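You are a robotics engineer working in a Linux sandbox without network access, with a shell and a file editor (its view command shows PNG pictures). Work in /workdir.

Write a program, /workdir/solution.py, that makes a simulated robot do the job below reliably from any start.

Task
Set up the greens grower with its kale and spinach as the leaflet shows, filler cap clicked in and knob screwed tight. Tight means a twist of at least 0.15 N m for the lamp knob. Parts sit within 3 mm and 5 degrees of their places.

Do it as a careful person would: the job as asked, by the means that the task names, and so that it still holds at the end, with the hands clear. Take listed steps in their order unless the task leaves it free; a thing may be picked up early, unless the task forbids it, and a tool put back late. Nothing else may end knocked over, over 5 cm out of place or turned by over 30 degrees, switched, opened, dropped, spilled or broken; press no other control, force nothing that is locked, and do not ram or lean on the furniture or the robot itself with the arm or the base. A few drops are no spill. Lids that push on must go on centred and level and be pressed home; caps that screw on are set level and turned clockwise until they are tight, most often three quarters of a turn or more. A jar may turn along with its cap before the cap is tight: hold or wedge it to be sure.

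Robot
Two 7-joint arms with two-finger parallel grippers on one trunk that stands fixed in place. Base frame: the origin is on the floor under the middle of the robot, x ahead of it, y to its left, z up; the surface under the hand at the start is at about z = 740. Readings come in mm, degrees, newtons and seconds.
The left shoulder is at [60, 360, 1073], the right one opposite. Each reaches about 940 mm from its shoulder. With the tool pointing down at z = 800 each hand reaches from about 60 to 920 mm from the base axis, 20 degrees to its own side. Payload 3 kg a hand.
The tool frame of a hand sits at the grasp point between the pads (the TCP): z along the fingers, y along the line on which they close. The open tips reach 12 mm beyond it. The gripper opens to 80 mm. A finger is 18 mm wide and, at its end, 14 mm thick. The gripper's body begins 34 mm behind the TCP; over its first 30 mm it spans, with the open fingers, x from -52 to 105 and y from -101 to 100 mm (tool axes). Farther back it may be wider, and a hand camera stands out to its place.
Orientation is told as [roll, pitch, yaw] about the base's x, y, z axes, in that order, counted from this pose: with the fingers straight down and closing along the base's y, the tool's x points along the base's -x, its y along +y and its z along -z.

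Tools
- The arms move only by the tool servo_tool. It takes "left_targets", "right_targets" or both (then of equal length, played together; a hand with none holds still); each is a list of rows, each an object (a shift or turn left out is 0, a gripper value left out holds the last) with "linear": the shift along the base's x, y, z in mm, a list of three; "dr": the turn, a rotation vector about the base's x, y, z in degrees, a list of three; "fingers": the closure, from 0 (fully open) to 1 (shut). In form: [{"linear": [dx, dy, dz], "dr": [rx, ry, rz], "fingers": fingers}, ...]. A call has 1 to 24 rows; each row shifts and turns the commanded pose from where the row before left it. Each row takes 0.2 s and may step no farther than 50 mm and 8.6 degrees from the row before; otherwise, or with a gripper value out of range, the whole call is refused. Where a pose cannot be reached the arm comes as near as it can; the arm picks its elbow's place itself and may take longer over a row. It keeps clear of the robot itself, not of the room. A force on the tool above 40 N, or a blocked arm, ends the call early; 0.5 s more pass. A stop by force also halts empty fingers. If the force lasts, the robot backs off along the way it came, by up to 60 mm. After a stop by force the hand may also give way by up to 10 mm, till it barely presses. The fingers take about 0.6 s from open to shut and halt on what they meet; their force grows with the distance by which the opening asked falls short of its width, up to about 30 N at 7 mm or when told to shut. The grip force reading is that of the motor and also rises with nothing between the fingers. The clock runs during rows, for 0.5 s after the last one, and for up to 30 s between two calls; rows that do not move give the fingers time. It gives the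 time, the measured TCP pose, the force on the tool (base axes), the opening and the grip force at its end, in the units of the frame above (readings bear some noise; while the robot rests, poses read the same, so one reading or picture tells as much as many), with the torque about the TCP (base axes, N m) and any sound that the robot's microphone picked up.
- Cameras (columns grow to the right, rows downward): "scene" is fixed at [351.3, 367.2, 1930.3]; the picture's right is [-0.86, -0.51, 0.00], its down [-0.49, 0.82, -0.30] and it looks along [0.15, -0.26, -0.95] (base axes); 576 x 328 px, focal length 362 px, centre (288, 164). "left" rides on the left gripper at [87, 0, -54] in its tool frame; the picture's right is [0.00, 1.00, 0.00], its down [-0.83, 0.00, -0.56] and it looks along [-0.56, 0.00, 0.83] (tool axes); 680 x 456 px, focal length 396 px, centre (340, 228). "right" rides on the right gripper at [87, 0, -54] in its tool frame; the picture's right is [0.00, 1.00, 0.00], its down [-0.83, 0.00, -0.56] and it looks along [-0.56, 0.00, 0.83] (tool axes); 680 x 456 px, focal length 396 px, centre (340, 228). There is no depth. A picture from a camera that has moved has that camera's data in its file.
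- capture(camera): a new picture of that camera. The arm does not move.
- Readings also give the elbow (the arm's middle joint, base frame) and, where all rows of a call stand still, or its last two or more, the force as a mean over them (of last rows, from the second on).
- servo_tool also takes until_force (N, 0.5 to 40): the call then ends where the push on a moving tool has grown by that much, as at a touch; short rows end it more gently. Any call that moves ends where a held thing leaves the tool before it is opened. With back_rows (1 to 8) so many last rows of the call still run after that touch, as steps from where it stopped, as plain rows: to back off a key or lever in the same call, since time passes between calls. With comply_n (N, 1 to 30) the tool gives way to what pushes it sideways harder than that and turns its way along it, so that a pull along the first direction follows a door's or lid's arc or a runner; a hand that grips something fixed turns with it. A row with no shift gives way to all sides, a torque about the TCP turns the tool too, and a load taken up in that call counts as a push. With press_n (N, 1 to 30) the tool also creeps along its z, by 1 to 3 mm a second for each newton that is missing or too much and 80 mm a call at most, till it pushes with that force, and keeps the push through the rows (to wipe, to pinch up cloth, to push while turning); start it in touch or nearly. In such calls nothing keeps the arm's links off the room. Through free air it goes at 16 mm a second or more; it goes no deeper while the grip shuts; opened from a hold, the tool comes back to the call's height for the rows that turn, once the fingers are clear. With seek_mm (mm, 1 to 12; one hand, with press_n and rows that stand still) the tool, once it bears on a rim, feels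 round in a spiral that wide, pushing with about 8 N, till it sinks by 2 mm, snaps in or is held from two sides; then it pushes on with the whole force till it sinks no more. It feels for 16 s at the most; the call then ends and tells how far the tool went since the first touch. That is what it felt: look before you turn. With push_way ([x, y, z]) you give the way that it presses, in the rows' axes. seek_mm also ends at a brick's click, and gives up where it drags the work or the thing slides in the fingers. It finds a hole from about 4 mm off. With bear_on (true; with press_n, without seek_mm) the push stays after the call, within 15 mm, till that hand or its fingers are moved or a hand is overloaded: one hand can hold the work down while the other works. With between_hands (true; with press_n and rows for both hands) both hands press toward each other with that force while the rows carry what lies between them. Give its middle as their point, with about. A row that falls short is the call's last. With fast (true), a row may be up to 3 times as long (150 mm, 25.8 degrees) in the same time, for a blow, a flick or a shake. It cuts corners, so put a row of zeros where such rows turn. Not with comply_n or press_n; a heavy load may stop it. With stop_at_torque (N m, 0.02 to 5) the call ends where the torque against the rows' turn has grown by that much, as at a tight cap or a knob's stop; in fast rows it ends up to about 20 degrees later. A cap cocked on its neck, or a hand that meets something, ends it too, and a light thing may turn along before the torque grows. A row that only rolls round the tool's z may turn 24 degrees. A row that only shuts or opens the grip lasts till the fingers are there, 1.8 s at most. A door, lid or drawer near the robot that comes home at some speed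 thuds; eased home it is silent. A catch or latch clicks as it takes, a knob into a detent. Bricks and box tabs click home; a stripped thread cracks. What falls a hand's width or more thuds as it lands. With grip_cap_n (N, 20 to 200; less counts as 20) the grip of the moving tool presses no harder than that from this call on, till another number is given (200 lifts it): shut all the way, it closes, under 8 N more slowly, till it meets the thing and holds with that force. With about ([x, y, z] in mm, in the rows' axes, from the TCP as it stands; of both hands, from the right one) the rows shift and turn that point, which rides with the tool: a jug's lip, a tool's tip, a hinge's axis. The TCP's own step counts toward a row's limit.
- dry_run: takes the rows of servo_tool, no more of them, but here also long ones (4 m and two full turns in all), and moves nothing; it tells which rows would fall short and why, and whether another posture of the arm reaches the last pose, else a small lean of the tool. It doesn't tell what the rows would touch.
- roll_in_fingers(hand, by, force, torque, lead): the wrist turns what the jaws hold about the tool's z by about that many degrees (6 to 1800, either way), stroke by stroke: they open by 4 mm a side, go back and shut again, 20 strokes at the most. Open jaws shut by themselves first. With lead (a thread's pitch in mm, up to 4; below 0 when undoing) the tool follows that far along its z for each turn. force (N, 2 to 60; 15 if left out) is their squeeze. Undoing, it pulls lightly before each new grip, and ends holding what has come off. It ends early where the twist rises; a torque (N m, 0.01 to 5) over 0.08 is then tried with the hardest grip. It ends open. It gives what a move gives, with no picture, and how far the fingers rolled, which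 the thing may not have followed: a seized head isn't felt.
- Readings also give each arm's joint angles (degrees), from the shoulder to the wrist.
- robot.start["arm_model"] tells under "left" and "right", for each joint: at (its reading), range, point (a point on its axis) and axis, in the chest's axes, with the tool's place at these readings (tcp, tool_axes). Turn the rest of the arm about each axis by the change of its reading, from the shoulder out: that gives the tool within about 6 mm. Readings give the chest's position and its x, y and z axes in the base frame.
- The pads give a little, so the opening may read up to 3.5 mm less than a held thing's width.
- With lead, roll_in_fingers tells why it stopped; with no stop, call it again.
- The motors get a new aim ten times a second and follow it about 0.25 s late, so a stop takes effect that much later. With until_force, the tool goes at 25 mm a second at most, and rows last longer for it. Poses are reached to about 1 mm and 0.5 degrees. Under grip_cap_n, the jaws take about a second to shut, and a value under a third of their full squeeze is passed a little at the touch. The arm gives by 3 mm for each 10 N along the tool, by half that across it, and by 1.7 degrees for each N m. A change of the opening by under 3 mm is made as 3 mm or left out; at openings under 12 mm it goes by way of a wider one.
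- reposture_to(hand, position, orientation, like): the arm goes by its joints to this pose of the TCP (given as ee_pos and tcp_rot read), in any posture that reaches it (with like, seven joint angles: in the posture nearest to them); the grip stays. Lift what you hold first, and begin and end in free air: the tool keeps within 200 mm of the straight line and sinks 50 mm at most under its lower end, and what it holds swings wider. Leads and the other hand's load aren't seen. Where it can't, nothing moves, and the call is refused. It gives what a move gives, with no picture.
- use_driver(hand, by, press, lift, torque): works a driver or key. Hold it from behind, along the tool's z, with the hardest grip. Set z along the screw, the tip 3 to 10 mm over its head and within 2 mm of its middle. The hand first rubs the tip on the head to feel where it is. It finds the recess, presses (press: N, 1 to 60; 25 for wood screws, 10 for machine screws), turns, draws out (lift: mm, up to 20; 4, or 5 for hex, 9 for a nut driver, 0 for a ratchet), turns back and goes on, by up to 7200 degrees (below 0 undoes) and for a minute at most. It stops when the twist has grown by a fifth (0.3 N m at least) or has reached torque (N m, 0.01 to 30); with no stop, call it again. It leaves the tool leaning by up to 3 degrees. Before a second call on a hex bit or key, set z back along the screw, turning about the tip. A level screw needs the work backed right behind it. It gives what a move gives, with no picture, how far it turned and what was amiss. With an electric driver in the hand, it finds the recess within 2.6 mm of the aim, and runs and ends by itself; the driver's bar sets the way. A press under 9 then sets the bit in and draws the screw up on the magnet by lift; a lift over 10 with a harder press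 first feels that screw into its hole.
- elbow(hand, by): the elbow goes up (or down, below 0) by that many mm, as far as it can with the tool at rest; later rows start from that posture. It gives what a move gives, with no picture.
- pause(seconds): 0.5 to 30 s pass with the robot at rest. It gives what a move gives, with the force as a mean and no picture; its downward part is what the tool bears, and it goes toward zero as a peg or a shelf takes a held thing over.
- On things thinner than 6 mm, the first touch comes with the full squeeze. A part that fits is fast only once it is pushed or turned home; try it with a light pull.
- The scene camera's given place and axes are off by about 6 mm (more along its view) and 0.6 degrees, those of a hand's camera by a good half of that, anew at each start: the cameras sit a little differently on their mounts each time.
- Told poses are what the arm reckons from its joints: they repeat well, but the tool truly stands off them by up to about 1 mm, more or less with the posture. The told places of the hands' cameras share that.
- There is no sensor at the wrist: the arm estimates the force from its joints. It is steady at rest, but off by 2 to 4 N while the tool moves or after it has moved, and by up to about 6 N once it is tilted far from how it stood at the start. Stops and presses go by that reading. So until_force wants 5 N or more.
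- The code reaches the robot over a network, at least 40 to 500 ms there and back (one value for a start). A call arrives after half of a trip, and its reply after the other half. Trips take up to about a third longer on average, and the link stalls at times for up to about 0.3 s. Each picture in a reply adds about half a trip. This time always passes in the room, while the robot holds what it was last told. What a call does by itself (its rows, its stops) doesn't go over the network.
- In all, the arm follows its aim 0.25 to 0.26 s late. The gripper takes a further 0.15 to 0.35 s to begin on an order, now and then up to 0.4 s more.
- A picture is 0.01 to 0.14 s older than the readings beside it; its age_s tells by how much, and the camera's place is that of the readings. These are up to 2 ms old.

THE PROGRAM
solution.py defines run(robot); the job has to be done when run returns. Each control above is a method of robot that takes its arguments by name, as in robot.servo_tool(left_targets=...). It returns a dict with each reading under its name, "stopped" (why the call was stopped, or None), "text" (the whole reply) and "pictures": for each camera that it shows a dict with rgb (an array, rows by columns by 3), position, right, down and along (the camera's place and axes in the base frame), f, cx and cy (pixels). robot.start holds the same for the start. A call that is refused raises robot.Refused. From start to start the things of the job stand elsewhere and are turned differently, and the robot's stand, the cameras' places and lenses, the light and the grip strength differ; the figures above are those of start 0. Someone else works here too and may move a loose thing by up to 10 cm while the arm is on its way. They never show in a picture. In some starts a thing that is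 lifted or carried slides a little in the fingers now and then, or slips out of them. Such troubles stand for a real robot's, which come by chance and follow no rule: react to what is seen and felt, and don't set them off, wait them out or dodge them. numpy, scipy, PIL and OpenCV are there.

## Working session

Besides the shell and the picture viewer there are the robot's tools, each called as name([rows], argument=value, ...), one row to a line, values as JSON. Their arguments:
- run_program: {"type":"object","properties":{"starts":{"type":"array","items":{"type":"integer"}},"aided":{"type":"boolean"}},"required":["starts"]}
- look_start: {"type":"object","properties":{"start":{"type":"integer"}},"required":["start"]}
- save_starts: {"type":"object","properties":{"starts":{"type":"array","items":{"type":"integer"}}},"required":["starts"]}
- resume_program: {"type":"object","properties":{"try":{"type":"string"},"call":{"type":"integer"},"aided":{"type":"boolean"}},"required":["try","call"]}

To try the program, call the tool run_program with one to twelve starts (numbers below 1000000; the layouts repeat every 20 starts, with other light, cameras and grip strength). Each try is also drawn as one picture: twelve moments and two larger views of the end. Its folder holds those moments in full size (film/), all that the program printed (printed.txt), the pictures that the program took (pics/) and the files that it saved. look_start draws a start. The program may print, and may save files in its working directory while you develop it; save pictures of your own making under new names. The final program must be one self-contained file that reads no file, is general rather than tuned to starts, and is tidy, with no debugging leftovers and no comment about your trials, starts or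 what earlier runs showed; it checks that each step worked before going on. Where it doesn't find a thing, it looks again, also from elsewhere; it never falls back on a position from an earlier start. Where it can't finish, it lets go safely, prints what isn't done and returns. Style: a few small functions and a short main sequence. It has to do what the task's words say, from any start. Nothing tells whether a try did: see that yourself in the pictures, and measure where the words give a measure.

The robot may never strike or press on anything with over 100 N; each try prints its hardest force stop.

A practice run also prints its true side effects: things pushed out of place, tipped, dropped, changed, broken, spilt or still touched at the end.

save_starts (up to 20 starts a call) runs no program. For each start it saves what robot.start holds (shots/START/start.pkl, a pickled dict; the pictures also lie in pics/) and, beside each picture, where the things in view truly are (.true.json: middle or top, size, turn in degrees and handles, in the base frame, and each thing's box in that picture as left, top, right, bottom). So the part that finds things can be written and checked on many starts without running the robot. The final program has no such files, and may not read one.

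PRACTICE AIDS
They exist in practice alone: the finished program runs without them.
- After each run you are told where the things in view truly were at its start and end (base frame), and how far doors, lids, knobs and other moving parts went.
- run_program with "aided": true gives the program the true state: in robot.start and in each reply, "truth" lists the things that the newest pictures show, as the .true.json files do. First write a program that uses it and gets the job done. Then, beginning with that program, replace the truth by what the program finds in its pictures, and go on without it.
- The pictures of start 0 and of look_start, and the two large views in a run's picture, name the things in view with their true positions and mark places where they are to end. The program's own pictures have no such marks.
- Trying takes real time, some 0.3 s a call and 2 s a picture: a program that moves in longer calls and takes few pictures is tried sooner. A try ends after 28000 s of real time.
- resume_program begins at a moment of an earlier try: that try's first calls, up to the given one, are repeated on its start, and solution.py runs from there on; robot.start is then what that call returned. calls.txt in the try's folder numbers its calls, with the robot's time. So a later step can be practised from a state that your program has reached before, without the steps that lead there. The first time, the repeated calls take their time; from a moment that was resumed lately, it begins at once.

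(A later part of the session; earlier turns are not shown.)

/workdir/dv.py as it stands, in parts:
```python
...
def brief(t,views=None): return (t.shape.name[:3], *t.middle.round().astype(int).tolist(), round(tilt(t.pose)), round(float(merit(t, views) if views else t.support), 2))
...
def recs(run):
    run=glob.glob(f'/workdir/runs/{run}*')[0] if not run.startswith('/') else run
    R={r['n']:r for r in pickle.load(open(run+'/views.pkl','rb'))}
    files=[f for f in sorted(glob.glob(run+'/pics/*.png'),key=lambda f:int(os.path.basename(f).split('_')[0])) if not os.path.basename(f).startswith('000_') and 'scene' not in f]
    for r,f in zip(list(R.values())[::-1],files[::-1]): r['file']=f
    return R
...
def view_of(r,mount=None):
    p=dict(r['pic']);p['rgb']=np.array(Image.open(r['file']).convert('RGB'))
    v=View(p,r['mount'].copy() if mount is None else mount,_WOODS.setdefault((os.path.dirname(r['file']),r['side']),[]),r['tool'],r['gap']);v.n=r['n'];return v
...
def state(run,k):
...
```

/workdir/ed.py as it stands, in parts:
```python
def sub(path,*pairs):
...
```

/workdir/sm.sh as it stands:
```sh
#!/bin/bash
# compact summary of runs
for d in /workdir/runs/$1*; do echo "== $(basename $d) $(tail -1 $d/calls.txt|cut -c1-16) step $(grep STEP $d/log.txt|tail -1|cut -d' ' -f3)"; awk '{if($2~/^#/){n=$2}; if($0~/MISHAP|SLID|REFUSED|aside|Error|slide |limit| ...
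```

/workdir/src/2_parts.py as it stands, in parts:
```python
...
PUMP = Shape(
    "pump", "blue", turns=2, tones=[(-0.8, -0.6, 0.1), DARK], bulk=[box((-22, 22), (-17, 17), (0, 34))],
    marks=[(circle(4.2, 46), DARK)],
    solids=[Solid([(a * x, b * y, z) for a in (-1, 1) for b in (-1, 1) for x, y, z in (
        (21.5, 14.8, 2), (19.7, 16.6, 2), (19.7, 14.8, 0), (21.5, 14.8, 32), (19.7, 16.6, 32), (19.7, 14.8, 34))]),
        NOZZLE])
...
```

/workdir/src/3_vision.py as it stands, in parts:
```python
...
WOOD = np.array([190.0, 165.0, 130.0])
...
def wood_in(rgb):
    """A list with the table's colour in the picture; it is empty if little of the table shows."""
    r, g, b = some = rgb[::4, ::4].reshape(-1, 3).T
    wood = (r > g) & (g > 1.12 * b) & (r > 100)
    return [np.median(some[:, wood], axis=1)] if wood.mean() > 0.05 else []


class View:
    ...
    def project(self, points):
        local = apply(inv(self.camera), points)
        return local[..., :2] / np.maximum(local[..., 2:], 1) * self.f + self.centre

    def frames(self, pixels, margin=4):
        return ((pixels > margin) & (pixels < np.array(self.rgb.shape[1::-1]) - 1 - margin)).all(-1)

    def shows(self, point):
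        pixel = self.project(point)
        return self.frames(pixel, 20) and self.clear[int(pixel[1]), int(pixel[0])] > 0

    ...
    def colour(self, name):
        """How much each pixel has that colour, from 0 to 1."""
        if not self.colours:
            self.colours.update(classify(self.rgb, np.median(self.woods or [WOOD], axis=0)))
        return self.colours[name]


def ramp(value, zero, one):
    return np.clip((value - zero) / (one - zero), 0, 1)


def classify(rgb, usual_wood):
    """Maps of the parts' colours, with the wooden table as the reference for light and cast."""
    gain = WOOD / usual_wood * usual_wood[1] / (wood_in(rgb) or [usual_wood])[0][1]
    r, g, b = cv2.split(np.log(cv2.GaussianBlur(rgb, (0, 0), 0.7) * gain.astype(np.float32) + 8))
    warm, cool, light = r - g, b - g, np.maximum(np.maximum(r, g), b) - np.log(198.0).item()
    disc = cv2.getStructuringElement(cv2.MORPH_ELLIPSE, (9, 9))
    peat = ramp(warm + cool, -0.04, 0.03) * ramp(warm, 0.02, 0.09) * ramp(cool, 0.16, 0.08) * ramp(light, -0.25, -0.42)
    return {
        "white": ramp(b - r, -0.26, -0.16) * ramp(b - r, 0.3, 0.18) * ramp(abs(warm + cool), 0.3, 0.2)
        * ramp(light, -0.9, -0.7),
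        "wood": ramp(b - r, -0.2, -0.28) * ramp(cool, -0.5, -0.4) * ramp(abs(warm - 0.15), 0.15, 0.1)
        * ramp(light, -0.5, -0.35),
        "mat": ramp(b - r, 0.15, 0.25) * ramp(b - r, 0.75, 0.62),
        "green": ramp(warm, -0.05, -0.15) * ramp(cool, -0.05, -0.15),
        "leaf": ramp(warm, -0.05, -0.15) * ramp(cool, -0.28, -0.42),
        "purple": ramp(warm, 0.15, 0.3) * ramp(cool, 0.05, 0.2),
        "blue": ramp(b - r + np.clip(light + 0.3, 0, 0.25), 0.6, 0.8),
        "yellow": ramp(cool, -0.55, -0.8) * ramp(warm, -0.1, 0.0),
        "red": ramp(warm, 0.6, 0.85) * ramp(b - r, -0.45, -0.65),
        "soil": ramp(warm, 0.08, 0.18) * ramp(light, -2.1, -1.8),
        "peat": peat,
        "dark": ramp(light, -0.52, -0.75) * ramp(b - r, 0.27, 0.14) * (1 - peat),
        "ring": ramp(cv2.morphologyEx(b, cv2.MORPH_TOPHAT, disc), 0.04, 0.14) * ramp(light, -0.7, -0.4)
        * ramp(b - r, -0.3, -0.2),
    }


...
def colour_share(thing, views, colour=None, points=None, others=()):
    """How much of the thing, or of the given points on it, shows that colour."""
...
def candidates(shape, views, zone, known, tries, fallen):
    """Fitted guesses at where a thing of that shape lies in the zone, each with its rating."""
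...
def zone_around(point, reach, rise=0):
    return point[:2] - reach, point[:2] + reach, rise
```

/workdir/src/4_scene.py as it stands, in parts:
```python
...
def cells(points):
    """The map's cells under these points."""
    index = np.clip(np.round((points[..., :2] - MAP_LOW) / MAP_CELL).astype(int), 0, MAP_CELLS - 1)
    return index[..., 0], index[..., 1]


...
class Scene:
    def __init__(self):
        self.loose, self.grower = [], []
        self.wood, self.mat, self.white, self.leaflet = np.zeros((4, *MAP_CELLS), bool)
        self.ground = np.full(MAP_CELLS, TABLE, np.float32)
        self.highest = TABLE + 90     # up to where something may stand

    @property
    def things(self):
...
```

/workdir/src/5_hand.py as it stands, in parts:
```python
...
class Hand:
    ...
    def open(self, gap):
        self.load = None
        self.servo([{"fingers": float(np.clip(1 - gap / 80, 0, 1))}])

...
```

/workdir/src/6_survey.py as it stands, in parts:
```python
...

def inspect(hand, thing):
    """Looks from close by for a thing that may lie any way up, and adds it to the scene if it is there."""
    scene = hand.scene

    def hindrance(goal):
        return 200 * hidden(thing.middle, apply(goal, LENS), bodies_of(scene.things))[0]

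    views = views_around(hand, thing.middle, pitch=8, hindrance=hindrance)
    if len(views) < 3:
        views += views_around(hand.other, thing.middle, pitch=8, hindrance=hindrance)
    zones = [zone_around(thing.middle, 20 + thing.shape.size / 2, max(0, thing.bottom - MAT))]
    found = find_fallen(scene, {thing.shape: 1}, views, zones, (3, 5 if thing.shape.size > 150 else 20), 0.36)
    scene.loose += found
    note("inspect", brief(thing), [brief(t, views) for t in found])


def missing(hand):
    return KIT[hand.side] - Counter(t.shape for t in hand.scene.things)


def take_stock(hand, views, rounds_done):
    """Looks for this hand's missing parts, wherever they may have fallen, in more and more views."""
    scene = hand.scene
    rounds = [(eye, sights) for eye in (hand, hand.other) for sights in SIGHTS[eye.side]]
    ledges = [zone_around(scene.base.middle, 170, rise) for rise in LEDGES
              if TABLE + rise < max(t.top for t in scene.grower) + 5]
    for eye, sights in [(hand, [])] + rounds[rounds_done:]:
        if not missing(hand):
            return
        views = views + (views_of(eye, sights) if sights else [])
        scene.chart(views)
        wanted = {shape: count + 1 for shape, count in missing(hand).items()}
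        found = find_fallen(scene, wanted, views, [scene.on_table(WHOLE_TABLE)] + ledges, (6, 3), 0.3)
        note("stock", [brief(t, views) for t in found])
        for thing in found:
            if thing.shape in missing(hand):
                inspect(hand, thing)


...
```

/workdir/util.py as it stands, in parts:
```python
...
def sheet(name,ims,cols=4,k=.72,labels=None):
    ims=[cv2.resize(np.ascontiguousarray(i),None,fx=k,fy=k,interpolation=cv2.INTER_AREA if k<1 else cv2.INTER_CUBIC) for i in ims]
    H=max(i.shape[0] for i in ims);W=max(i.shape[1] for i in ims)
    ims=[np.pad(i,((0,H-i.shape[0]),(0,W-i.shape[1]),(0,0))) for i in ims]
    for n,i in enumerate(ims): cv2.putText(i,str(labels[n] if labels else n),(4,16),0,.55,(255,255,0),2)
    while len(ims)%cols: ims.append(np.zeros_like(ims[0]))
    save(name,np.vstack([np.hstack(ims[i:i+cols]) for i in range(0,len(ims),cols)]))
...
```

run_program(starts=[86,88,89,70])

```text
start 86: the program ran to its end; ended at 824 s after 445 calls; force stops 0; side effects: none; picture: runs/021_start86/film.png
truly, at the start (base frame, mm): grower tank middle [613.0, 201.0, 775.0], turned -169.0 degrees; water pump middle [713.0, 18.0, 771.0], turned -90.0 degrees; planting deck middle [668.0, 516.0, 765.0], turned -82.0 degrees; net basket middle [493.0, 18.0, 774.0], turned -90.0 degrees; kale plug middle [571.0, -147.0, 773.0], turned -22.0 degrees; clear dome middle [641.0, 18.0, 767.0], turned -90.0 degrees; net basket middle [493.0, -54.0, 774.0], turned -90.0 degrees; kale plug middle [567.0, 18.0, 773.0], turned -90.0 degrees; clear dome middle [641.0, -54.0, 767.0], turned -90.0 degrees; net basket middle [493.0, -126.0, 774.0], turned -90.0 degrees; spinach plug middle [784.0, -133.0, 751.0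], turned -96.0 degrees; clear dome middle [641.0, -126.0, 767.0], turned -90.0 degrees; net basket middle [373.0, -2.0, 766.0], turned 82.0 degrees; spinach plug middle [588.0, -60.0, 773.0], turned 120.0 degrees; clear dome middle [585.0, -245.0, 765.0], turned -78.0 degrees; water gauge middle [713.0, -198.0, 784.0], turned -90.0 degrees
truly, at the end (base frame, mm): grower tank middle [504.0, 153.0, 775.0], turned -179.0 degrees; planting deck middle [504.0, 172.0, 820.0], turned -179.0 degrees; net basket middle [595.0, 154.0, 801.0], turned -89.0 degrees; kale plug middle [594.0, 154.0, 804.0], turned -3.0 degrees; clear dome middle [475.0, 153.0, 837.0], turned -107.0 degrees; net basket middle [475.0, 153.0, 801.0], turned -70.0 degrees; kale plug middle [534.0, 154.0, 804.0], turned -90.0 degrees; clear dome middle [595.0, 155.0, 837.0], turned -91.0 degrees; net basket middle [534.0, 154.0, 801.0], turned -79.0 degrees; spinach plug middle [414.0, 153.0, 804.0], turned -134.0 degrees; clear dome middle [534.0, 154.0, 837.0], turned -59.0 degrees; net basket middle [414.0, 152.0, 801.0], turned 95.0 degrees; spinach plug middle [474.0, 153.0, 804.0], turned 138.0 degrees; clear dome middle [414.0, 152.0, 837.0], turned 23.0 degrees; water gauge middle [584.0, 205.0, 795.0], turned -19.0 degrees; lamp post middle [505.0, 95.0, 863.0], turned -179.0 degrees

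start 88: the program ran to its end; ended at 1290 s after 497 calls; force stops 0; side effects: none; picture: runs/021_start88/film.png
truly, at the start (base frame, mm): grower tank middle [717.0, 207.0, 775.0], turned 174.0 degrees; water pump middle [829.0, -2.0, 771.0], turned -173.0 degrees; planting deck middle [767.0, 527.0, 765.0], turned -81.0 degrees; net basket middle [677.0, -171.0, 774.0], turned -121.0 degrees; kale plug middle [661.0, 33.0, 751.0], turned 23.0 degrees; clear dome middle [741.0, -32.0, 767.0], turned -90.0 degrees; net basket middle [571.0, -40.0, 774.0], turned 14.0 degrees; kale plug middle [644.0, -50.0, 773.0], turned -133.0 degrees; clear dome middle [741.0, -104.0, 767.0], turned -90.0 degrees; net basket middle [593.0, -176.0, 774.0], turned -90.0 degrees; spinach plug middle [845.0, -319.0, 751.0], turned -27.0 degrees; clear dome middle [741.0, -176.0, 767.0], turned -90.0 degrees; net basket middle [492.0, -117.0, 766.0], turned -163.0 degrees; spinach plug middle [667.0, -104.0, 773.0], turned -90.0 degrees; clear dome middle [756.0, -283.0, 767.0], turned 58.0 degrees; water gauge middle [813.0, -248.0, 784.0], turned -90.0 degrees
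truly, at the end (base frame, mm): grower tank middle [546.0, 117.0, 775.0], turned -176.0 degrees; water pump middle [470.0, -11.0, 763.0], turned 88.0 degrees; planting deck middle [767.0, 527.0, 765.0], turned -81.0 degrees; net basket middle [677.0, -171.0, 774.0], turned -121.0 degrees; kale plug middle [661.0, 33.0, 751.0], turned 23.0 degrees; clear dome middle [741.0, -32.0, 767.0], turned -90.0 degrees; net basket middle [571.0, -40.0, 774.0], turned 14.0 degrees; kale plug middle [644.0, -50.0, 773.0], turned -133.0 degrees; clear dome middle [741.0, -104.0, 767.0], turned -90.0 degrees; net basket middle [593.0, -176.0, 774.0], turned -90.0 degrees; spinach plug middle [845.0, -319.0, 751.0], turned -27.0 degrees; clear dome middle [741.0, -176.0, 767.0], turned -90.0 degrees; net basket middle [492.0, -117.0, 766.0], turned -163.0 degrees; spinach plug middle [667.0, -104.0, 773.0], turned -90.0 degrees; clear dome middle [756.0, -283.0, 767.0], turned 58.0 degrees; water gauge middle [813.0, -248.0, 784.0], turned -90.0 degrees
Stopped, as no pump is in sight. Not fitted: pump, deck, basket, basket, basket, basket, kale plug, kale plug, spinach plug, spinach plug, dome, dome, dome, dome, gauge, filler cap, post, lamp, knob.

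start 89: the program ran to its end; ended at 816 s after 426 calls; force stops 0; side effects: none; picture: runs/021_start89/film.png
truly, at the start (base frame, mm): grower tank middle [592.0, 73.0, 775.0], turned 6.0 degrees; water pump middle [713.0, -132.0, 771.0], turned -90.0 degrees; planting deck middle [680.0, 330.0, 765.0], turned -89.0 degrees; net basket middle [493.0, -132.0, 774.0], turned -90.0 degrees; kale plug middle [567.0, -276.0, 773.0], turned -90.0 degrees; clear dome middle [641.0, -132.0, 767.0], turned -90.0 degrees; net basket middle [493.0, -204.0, 774.0], turned -90.0 degrees; kale plug middle [572.0, -174.0, 773.0], turned 134.0 degrees; clear dome middle [641.0, -204.0, 767.0], turned -90.0 degrees; net basket middle [493.0, -276.0, 774.0], turned -90.0 degrees; spinach plug middle [588.0, -324.0, 773.0], turned -104.0 degrees; clear dome middle [641.0, -276.0, 767.0], turned -90.0 degrees; net basket middle [394.0, -144.0, 766.0], turned -57.0 degrees; spinach plug middle [548.0, -234.0, 773.0], turned -116.0 degrees; clear dome middle [641.0, -348.0, 767.0], turned -90.0 degrees; water gauge middle [713.0, -348.0, 784.0], turned -90.0 degrees
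truly, at the end (base frame, mm): grower tank middle [592.0, 73.0, 775.0], turned 6.0 degrees; planting deck middle [595.0, 56.0, 820.0], turned 6.0 degrees; kale plug middle [563.0, 70.0, 804.0], turned -18.0 degrees; clear dome middle [504.0, 64.0, 837.0], turned -86.0 degrees; net basket middle [562.0, 70.0, 801.0], turned -65.0 degrees; clear dome middle [562.0, 71.0, 837.0], turned -146.0 degrees; net basket middle [623.0, 77.0, 801.0], turned -54.0 degrees; spinach plug middle [623.0, 77.0, 804.0], turned -57.0 degrees; clear dome middle [682.0, 83.0, 837.0], turned -74.0 degrees; spinach plug middle [683.0, 82.0, 804.0], turned -109.0 degrees; clear dome middle [623.0, 77.0, 837.0], turned -84.0 degrees; lamp post middle [587.0, 131.0, 863.0], turned -84.0 degrees; lamp hood middle [592.0, 93.0, 941.0], turned 5.0 degrees; slate blue board middle [595.0, 328.0, 749.0], turned -89.0 degrees

start 70: the program ran to its end; ended at 825 s after 421 calls; force stops 0; side effects: none; picture: runs/021_start70/film.png
truly, at the start (base frame, mm): grower tank middle [571.0, 75.0, 775.0], turned 172.0 degrees; water pump middle [763.0, -132.0, 771.0], turned -90.0 degrees; planting deck middle [728.0, 379.0, 765.0], turned -95.0 degrees; net basket middle [543.0, -132.0, 774.0], turned -90.0 degrees; kale plug middle [617.0, -276.0, 773.0], turned -90.0 degrees; clear dome middle [691.0, -132.0, 767.0], turned -90.0 degrees; net basket middle [543.0, -204.0, 774.0], turned -90.0 degrees; kale plug middle [631.0, -113.0, 773.0], turned 175.0 degrees; clear dome middle [691.0, -204.0, 767.0], turned -90.0 degrees; net basket middle [525.0, -299.0, 774.0], turned 68.0 degrees; spinach plug middle [590.0, -360.0, 773.0], turned 143.0 degrees; clear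 dome middle [691.0, -276.0, 767.0], turned -90.0 degrees; net basket middle [397.0, -256.0, 766.0], turned 8.0 degrees; spinach plug middle [595.0, -193.0, 773.0], turned -129.0 degrees; clear dome middle [691.0, -348.0, 767.0], turned -90.0 degrees; water gauge middle [763.0, -348.0, 784.0], turned -90.0 degrees
truly, at the end (base frame, mm): grower tank middle [571.0, 75.0, 775.0], turned 172.0 degrees; planting deck middle [574.0, 93.0, 820.0], turned 172.0 degrees; net basket middle [601.0, 72.0, 801.0], turned -86.0 degrees; kale plug middle [660.0, 62.0, 804.0], turned -68.0 degrees; clear dome middle [660.0, 63.0, 837.0], turned -98.0 degrees; net basket middle [660.0, 63.0, 801.0], turned -76.0 degrees; kale plug middle [602.0, 71.0, 804.0], turned -167.0 degrees; clear dome middle [600.0, 72.0, 837.0], turned -160.0 degrees; net basket middle [542.0, 79.0, 801.0], turned 90.0 degrees; spinach plug middle [543.0, 79.0, 804.0], turned -162.0 degrees; clear dome middle [482.0, 87.0, 837.0], turned -69.0 degrees; net basket middle [482.0, 87.0, 801.0], turned 22.0 degrees; spinach plug middle [481.0, 87.0, 804.0], turned -95.0 degrees; clear dome middle [542.0, 79.0, 837.0], turned -99.0 degrees; lamp post middle [562.0, 18.0, 863.0], turned 82.0 degrees; lamp hood middle [566.0, 56.0, 941.0], turned 172.0 degrees
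```

```bash
cd /workdir; ./sm.sh 021 170 24; grep -E "stock" runs/021_start88/log.txt | cut -c1-200 | head -20
```

```text
== 021_start70 419 824.5 s repo step 18
#363 #363 REFUSED reposture_to it found no way there; nothing moved [328.0, 15.0, 1004.0] [0.0, -23.0, 0.0] [57.0, -14.0, 1.0, 148.0, -32.0, 38.0, 83.0]
#364 #364 REFUSED reposture_to it found no way there; nothing moved [412.0, 103.0, 1058.0] [0.0, -8.0, -30.0] [55.0, 6.0, -0.0, 113.0, -9.0, 60.0, 89.0]
#368 SLID? post 3 0 0.5
#368 SLID? post 0 8 0.59
== 021_start86 444 824.4 s repo step 18
#17 slide [115. 28. -0.] [ -0. 0. -10.] [-128. 0. 58.]
#389 #389 REFUSED reposture_to it found no way there; nothing moved [382.0, 217.0, 1058.0] [-0.0, -8.0, -45.0] [63.0, 22.0, -0.0, 90.0, -8.0, 71.0, 111.0]
#392 SLID? post 3 0 0.72
== 021_start88 497 1290.0 s rep step 0
#17 slide [173. 108. -0.] [-0. 0. 10.] [40. 58. 58.]
#50 aside right pump 0 to 0 True [470. -12.]
#73 inspect ('pum', 470, -12, 766, 0, 0.0) []
#73 MISHAP no pump is in sight
#130 MISHAP no pump is in sight
#188 MISHAP no pump is in sight
#229 inspect ('pum', 470, -9, 763, 0, 0.87) []
#252 MISHAP no pump is in sight
#310 MISHAP no pump is in sight
#351 inspect ('pum', 469, -9, 763, 4, 0.75) []
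#374 MISHAP no pump is in sight
#415 inspect ('pum', 470, -9, 763, 0, 0.86) []
#438 MISHAP no pump is in sight
#496 MISHAP no pump is in sight
== 021_start89 426 815.8 s repo step 18
#341 SLID? filler cap 3 0 0.8
195 stock []
219 stock []
248 stock []
279 stock []
313 stock []
350 stock []
373 stock []
400 stock []
430 stock []
466 stock []
504 stock []
528 stock []
554 stock [('pum', 470, -9, 763, 0, 0.51)]
590 stock []
628 stock []
670 stock []
693 stock []
720 stock []
750 stock []
787 stock []
```

View /workdir/runs/021_start88/film.png

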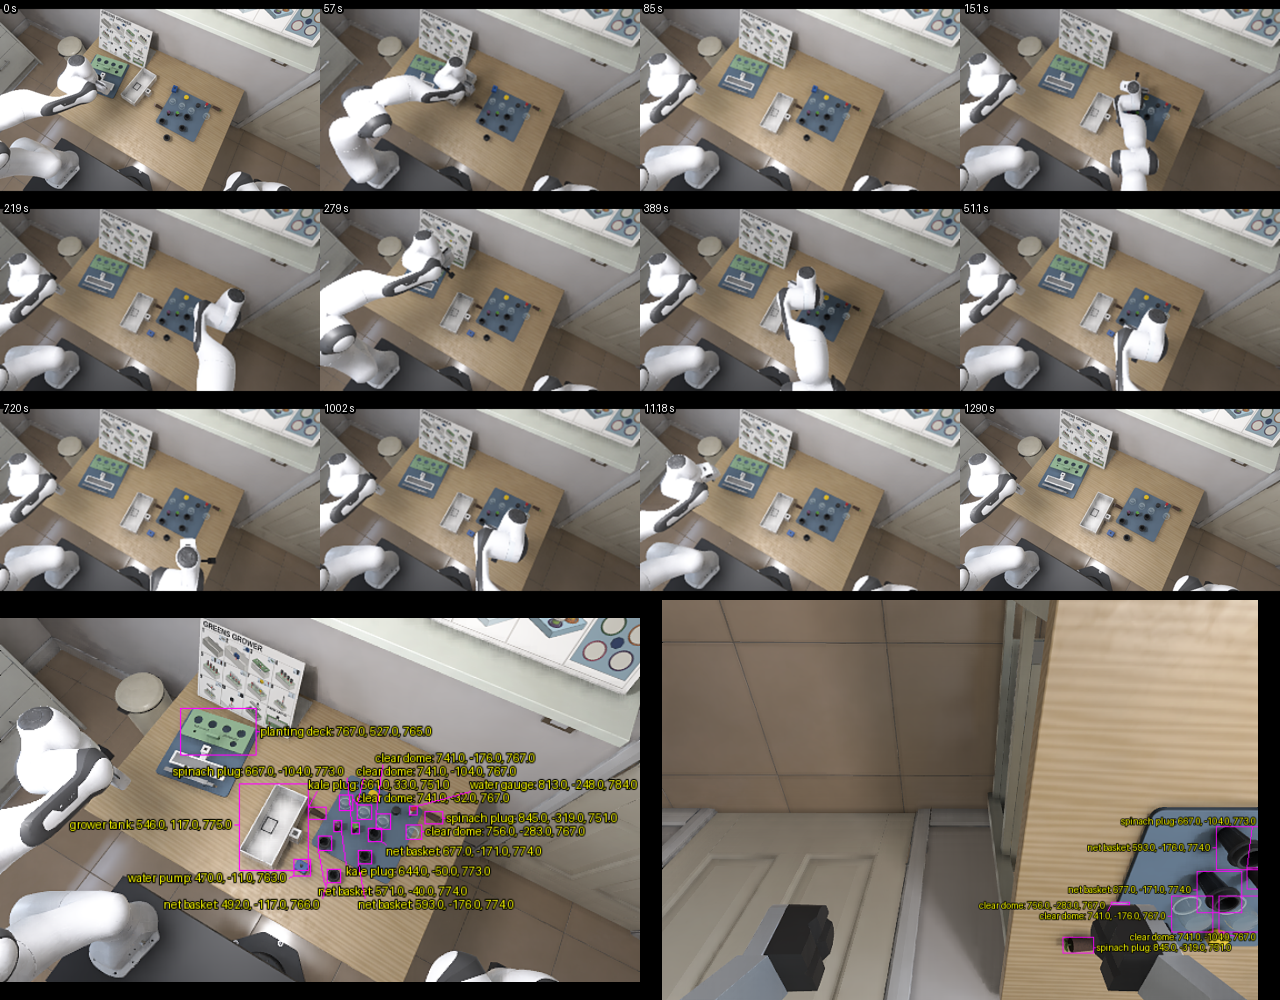

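```bash
cd /workdir; grep -B7 -m1 "inspect ('pum'" runs/021_start88/log.txt | cut -c1-100;  cat > b5.py <<'E'
from dv import *
import dv,sys
R=recs('021_start88');sc,L,Rt=state('021_start88',73);mid=np.array([470,-11.])
ns=[n for n in R if 66<n<=73];print(ns);V=[view_of(R[n]) for n in ns]
print(sc.ground[cells(mid)],sc.leaflet[cells(mid)])
C=sorted(candidates(PUMP,V,zone_around(mid,57,0),sc.things,(3,20),True),key=lambda p:-p[0])
for r,t in C[:6]: print(round(r,2),brief(t),round(colour_share(t,V),2),round(t.greenness,2),round(t.bottom,1))
ims=[]
for v in V:
    c=v.project(np.array([*mid,760.])).astype(int);s=np.s_[max(0,c[1]-70):c[1]+70,max(0,c[0]-70):c[0]+70]
    ims+=[v.rgb[s].astype(np.uint8),(np.dstack([v.colour('dark'),v.colour('blue'),v.colour('mat')])[s]*255).astype(np.uint8)];print(np.median(v.woods,0),wood_in(v.rgb),v.rgb[c[1]+15,c[0]+10])
sheet('a',ims,6,2)
E
python3 b5.py
```

```text
167    #67 repos r {} [435.2, -46.5, 961.6] [0.0, 7.8, 44.8] F [0.0, 0.4, 0.3] g 43.9 0.1  
168    #68 servo r {'n': 1, 'd': [0, 0, 0], 'f': 0.0} [435.4, -46.3, 961.5] [-0.1, 7.9, 45.0] F [0.1
168    #69 capture right
171    #70 repos r {} [427.6, 12.2, 961.9] [0.0, 7.7, -30.1] F [0.0, 0.3, -0.2] g 80.0 0.0  
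171    #71 capture right
176    #72 repos r {} [494.3, -54.7, 961.5] [-0.1, 7.8, 119.9] F [-0.7, -0.1, -0.7] g 80.0 0.0  
176    #73 capture right
176 inspect ('pum', 470, -12, 766, 0, 0.0) []
[69, 71, 73]
740.0 False
0.36 ('pum', 469, -9, 752, 180, 0.83) 0.44 0.0 728.9
0.34 ('pum', 469, -9, 764, 0, 0.78) 0.43 0.0 740.4
0.3 ('pum', 469, -9, 763, 0, 0.79) 0.43 0.0 740.3
0.29 ('pum', 463, -9, 757, 90, 0.68) 0.43 0.0 740.7
0.29 ('pum', 469, -11, 753, 174, 0.76) 0.44 0.0 729.8
0.25 ('pum', 475, -10, 758, 88, 0.68) 0.43 0.0 739.8
[167. 147. 122.] [array([184., 162., 134.], dtype=float32)] [ 65.  85. 125.]
[167. 147. 122.] [array([145., 126.,  99.], dtype=float32)] [ 48.  66. 111.]
[167. 147. 122.] [array([167., 147., 122.], dtype=float32)] [158. 170. 204.]
```

View /workdir/v/a.png

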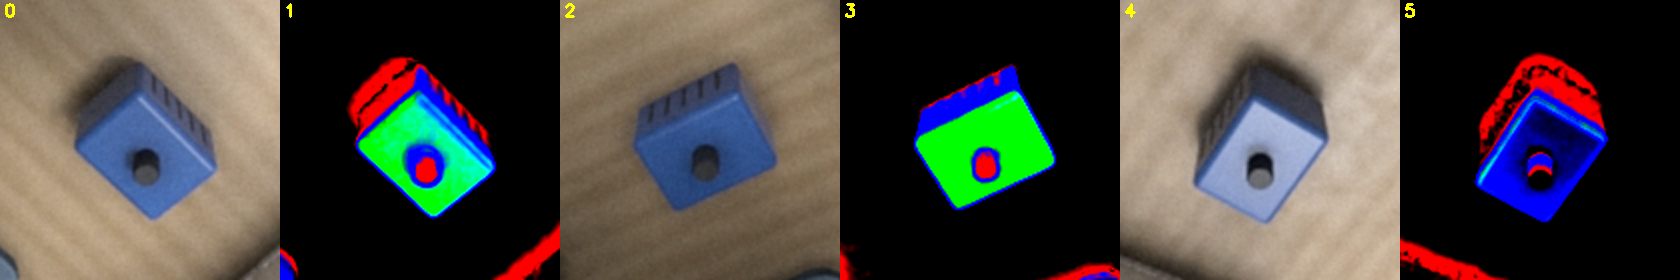

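```bash
cd /workdir; cat > b6.py <<'E'
from dv import *
import dv,sys
ims=[];labs=[]
def cls(v):
    rgb=v.rgb;usual=np.median(v.woods or [WOOD],axis=0)
    gain = WOOD / usual * usual[1] / (wood_in(rgb) or [usual])[0][1]
    r, g, b = cv2.split(np.log(cv2.GaussianBlur(rgb, (0, 0), 0.7) * gain.astype(np.float32) + 8))
    warm, cool, light = r - g, b - g, np.maximum(np.maximum(r, g), b) - np.log(198.0).item()
    return ramp(warm+cool,0.02,0.07)*ramp(cool,.05,.1)*ramp(warm,.12,.05),warm,cool,light
for run in sorted(glob.glob('runs/01[369]_start*')+glob.glob('runs/021*')):
    run=os.path.basename(run);R=recs(run);sc,L,Rt=state(run,0)
    V=[view_of(r) for n,r in list(R.items())[:20] if r['side']=='right']
    pl=[t for t in sc.loose if t.shape is PUMP]
    if not pl: continue
    pl=pl[0]
    W=[v for v in V if v.frames(v.project(pl.middle),70) and v.shows(pl.middle)]
    for v in W[:1]+W[-1:]:
        c=v.project(pl.middle).astype(int);s=np.s_[max(0,c[1]-60):c[1]+60,max(0,c[0]-70):c[0]+70]
        p=cls(v)
        ims+=[v.rgb[s].astype(np.uint8),(np.dstack([v.colour('blue'),p[0],0*p[0]])[s]*255).astype(np.uint8)];labs+=[run[-2:],'']
    m=v.colour('mat')>.9;print(run[-2:],np.percentile((p[1]+p[2])[m],(5,50,90)).round(2),end='; ')
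R=recs('021_start88')
for n in (69,71,73):
    v=view_of(R[n]);c=v.project(np.array([470,-11,760.])).astype(int);s=np.s_[max(0,c[1]-60):c[1]+60,max(0,c[0]-70):c[0]+70];p=cls(v)
    ims+=[v.rgb[s].astype(np.uint8),(np.dstack([v.colour('blue'),p[0],0*p[0]])[s]*255).astype(np.uint8)];labs+=['x','']
sheet('a',ims,12,1.1,labs)
E
python3 b6.py
```

```text
44 [-0.05 -0.02 -0.  ]; 49 [-0.05 -0.02 -0.  ]; 50 [-0.06 -0.03 -0.  ]; 61 [-0.06 -0.04 -0.02]; 62 [-0.06 -0.04 -0.02]; 63 [-0.06 -0.03  0.  ]; 64 [-0.05 -0.03 -0.01]; 65 [-0.03 -0.01  0.  ]; 66 [-0.03 -0.01  0.  ]; 67 [-0.06 -0.03 -0.02]; 68 [-0.04 -0.02  0.  ]; 69 [-0.03 -0.    0.01]; 70 [-0.03 -0.    0.01]; 86 [-0.05 -0.02  0.  ]; 88 [-0.07 -0.03  0.09]; 89 [-0.03 -0.01  0.01]; 
```

View /workdir/v/a.png

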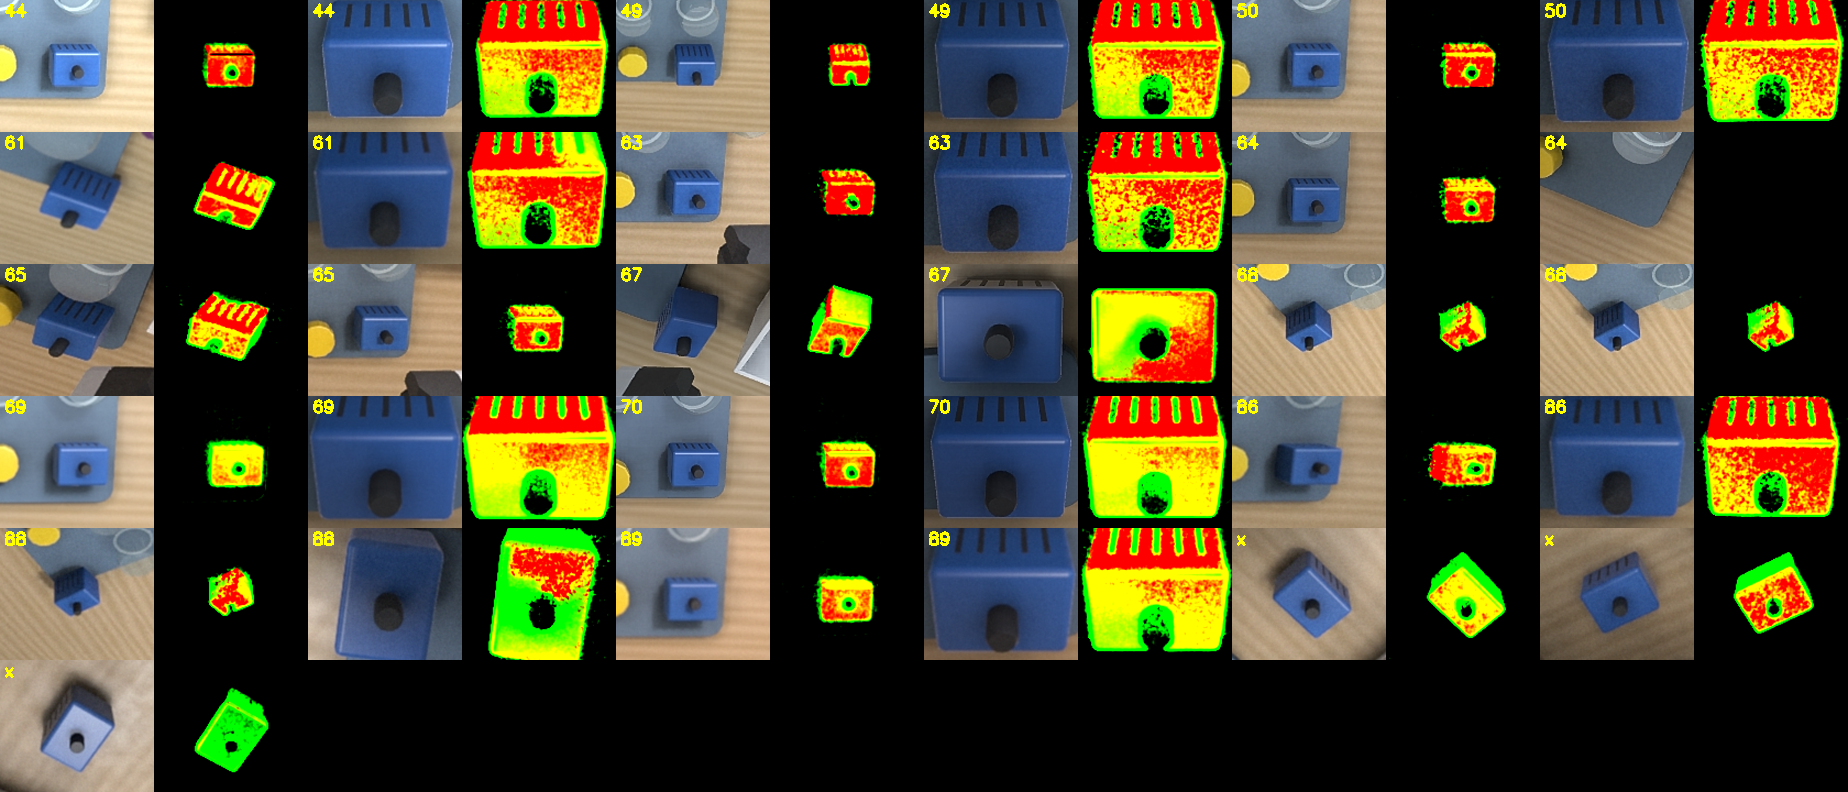

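```bash
cd /workdir; cat > e1.py <<'E'
from ed import sub
sub('3_vision.py',
('''    return {
        "white"''','''    blue = np.maximum(ramp(b - r + np.clip(light + 0.3, 0, 0.25), 0.6, 0.8),
                      ramp(warm + cool, 0.03, 0.08) * ramp(cool, 0.05, 0.1) * ramp(warm, 0.12, 0.05))
    return {
        "white"'''),
('ramp(b - r, 0.75, 0.62),','(1 - blue),'),
('"blue": ramp(b - r + np.clip(light + 0.3, 0, 0.25), 0.6, 0.8),','"blue": blue,'))
sub('4_scene.py',('''     # up to where something may stand
''','''     # up to where something may stand
        self.least = 0.36             # the rating from which a lost part counts as found
'''))
sub('6_survey.py',('else 20), 0.36)','else 20), scene.least)'),('(6, 3), 0.3)','(6, 3), scene.least - 0.06)'),
('''        if not missing(hand):
            return
''','''        if not missing(hand):
            scene.least = 0.36
            return
'''),
('''                inspect(hand, thing)
''','''                inspect(hand, thing)
    scene.least = max(0.2, scene.least - 0.05)
'''))
E
python3 e1.py; ./build.sh; for r in 70 86 89; do echo == $r; grep -E "seated|roll_|snap|click" runs/021_start$r/log.txt | sed 's/.*seated/s/;s/.*STOP/STOP/;s/.*heard/heard/' | cut -c1-140 | tail -9 ; done; python3 -c "
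from util import *
sheet('a',[np.array(Image.open(f'runs/021_start{s}/film.png').convert('RGB'))[600:] for s in (70,86,89)],1,.8)"
```

```text
== 70
s gauge [ 0.3  0.3 -0.7] 0.5 1.0 0.83
heard: snap
s filler cap [0.2 1.3 0.1] 0.2 0.93 0.61
s post [-0.8 -0.3  0.2] 0.1 0.88 0.75
s lamp [-0.3  2.7  0.8] 3.8 0.8 1.0
718    #414 roll_ r {'by': 1200, 'force': 25, 'torque': 0.22, 'lead': 1.25} [561.2, 16.9, 975.2] [0.8, -0.9, -68.8] F [-0.4, 1.6, 0.0] g 45.
781    #415 roll_ r {'by': 1200, 'force': 25, 'torque': 0.22, 'lead': 1.25} [559.5, 17.7, 972.8] [-0.1, -1.4, -59.1] F [0.7, 1.4, 0.3] g 45.
STOP the twist at the wrist rose to the torque asked for fingers rolled: 286.0 / strokes: 4 / stopped: the twist at the wrist rose to the to
s knob [-2.3 -0.6 -0.7] 0.4 0.99 0.95
== 86
s gauge [-0.   0.2 -0.9] 0.2 1.0 0.75
heard: snap
s filler cap [0.3 1.2 0.2] 0.6 0.9 0.56
s post [ 0.7 -0.   0.3] 0.2 0.91 0.9
s lamp [ 0.1 -0.5  0.3] 1.2 0.66 0.95
717    #438 roll_ r {'by': 1200, 'force': 25, 'torque': 0.22, 'lead': 1.25} [503.0, 92.6, 975.8] [0.6, 0.0, -57.5] F [1.0, 0.8, 0.3] g 44.3 
782    #439 roll_ r {'by': 1200, 'force': 25, 'torque': 0.22, 'lead': 1.25} [503.9, 92.0, 973.4] [0.7, -0.4, -57.9] F [-0.3, 0.1, 0.8] g 45.
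STOP the twist at the wrist rose to the torque asked for fingers rolled: 260.0 / strokes: 4 / stopped: the twist at the wrist rose to the to
s knob [-1.1 -0.4 -0.6] 0.1 0.97 0.95
== 89
s gauge [ 0.3  0.2 -0.5] 0.4 0.93 0.88
heard: snap
s filler cap [0.5 0.  0.5] 0.5 0.99 1.0
s post [-0.1 -0.4  0.2] 0.2 0.69 0.89
s lamp [ 0.1 -2.8  0.2] 3.6 0.77 0.99
704    #419 roll_ r {'by': 1200, 'force': 25, 'torque': 0.22, 'lead': 1.25} [587.2, 130.4, 975.2] [-0.5, 0.6, -64.2] F [-0.6, -1.3, 1.3] g 4
771    #420 roll_ r {'by': 1200, 'force': 25, 'torque': 0.22, 'lead': 1.25} [588.6, 130.3, 972.8] [-0.5, 0.6, -63.9] F [-1.9, -2.2, 0.4] g 4
STOP the twist at the wrist rose to the torque asked for fingers rolled: 261.0 / strokes: 4 / stopped: the twist at the wrist rose to the to
s knob [ 1.9 -0.2 -0.3] 0.7 0.87 0.92
```

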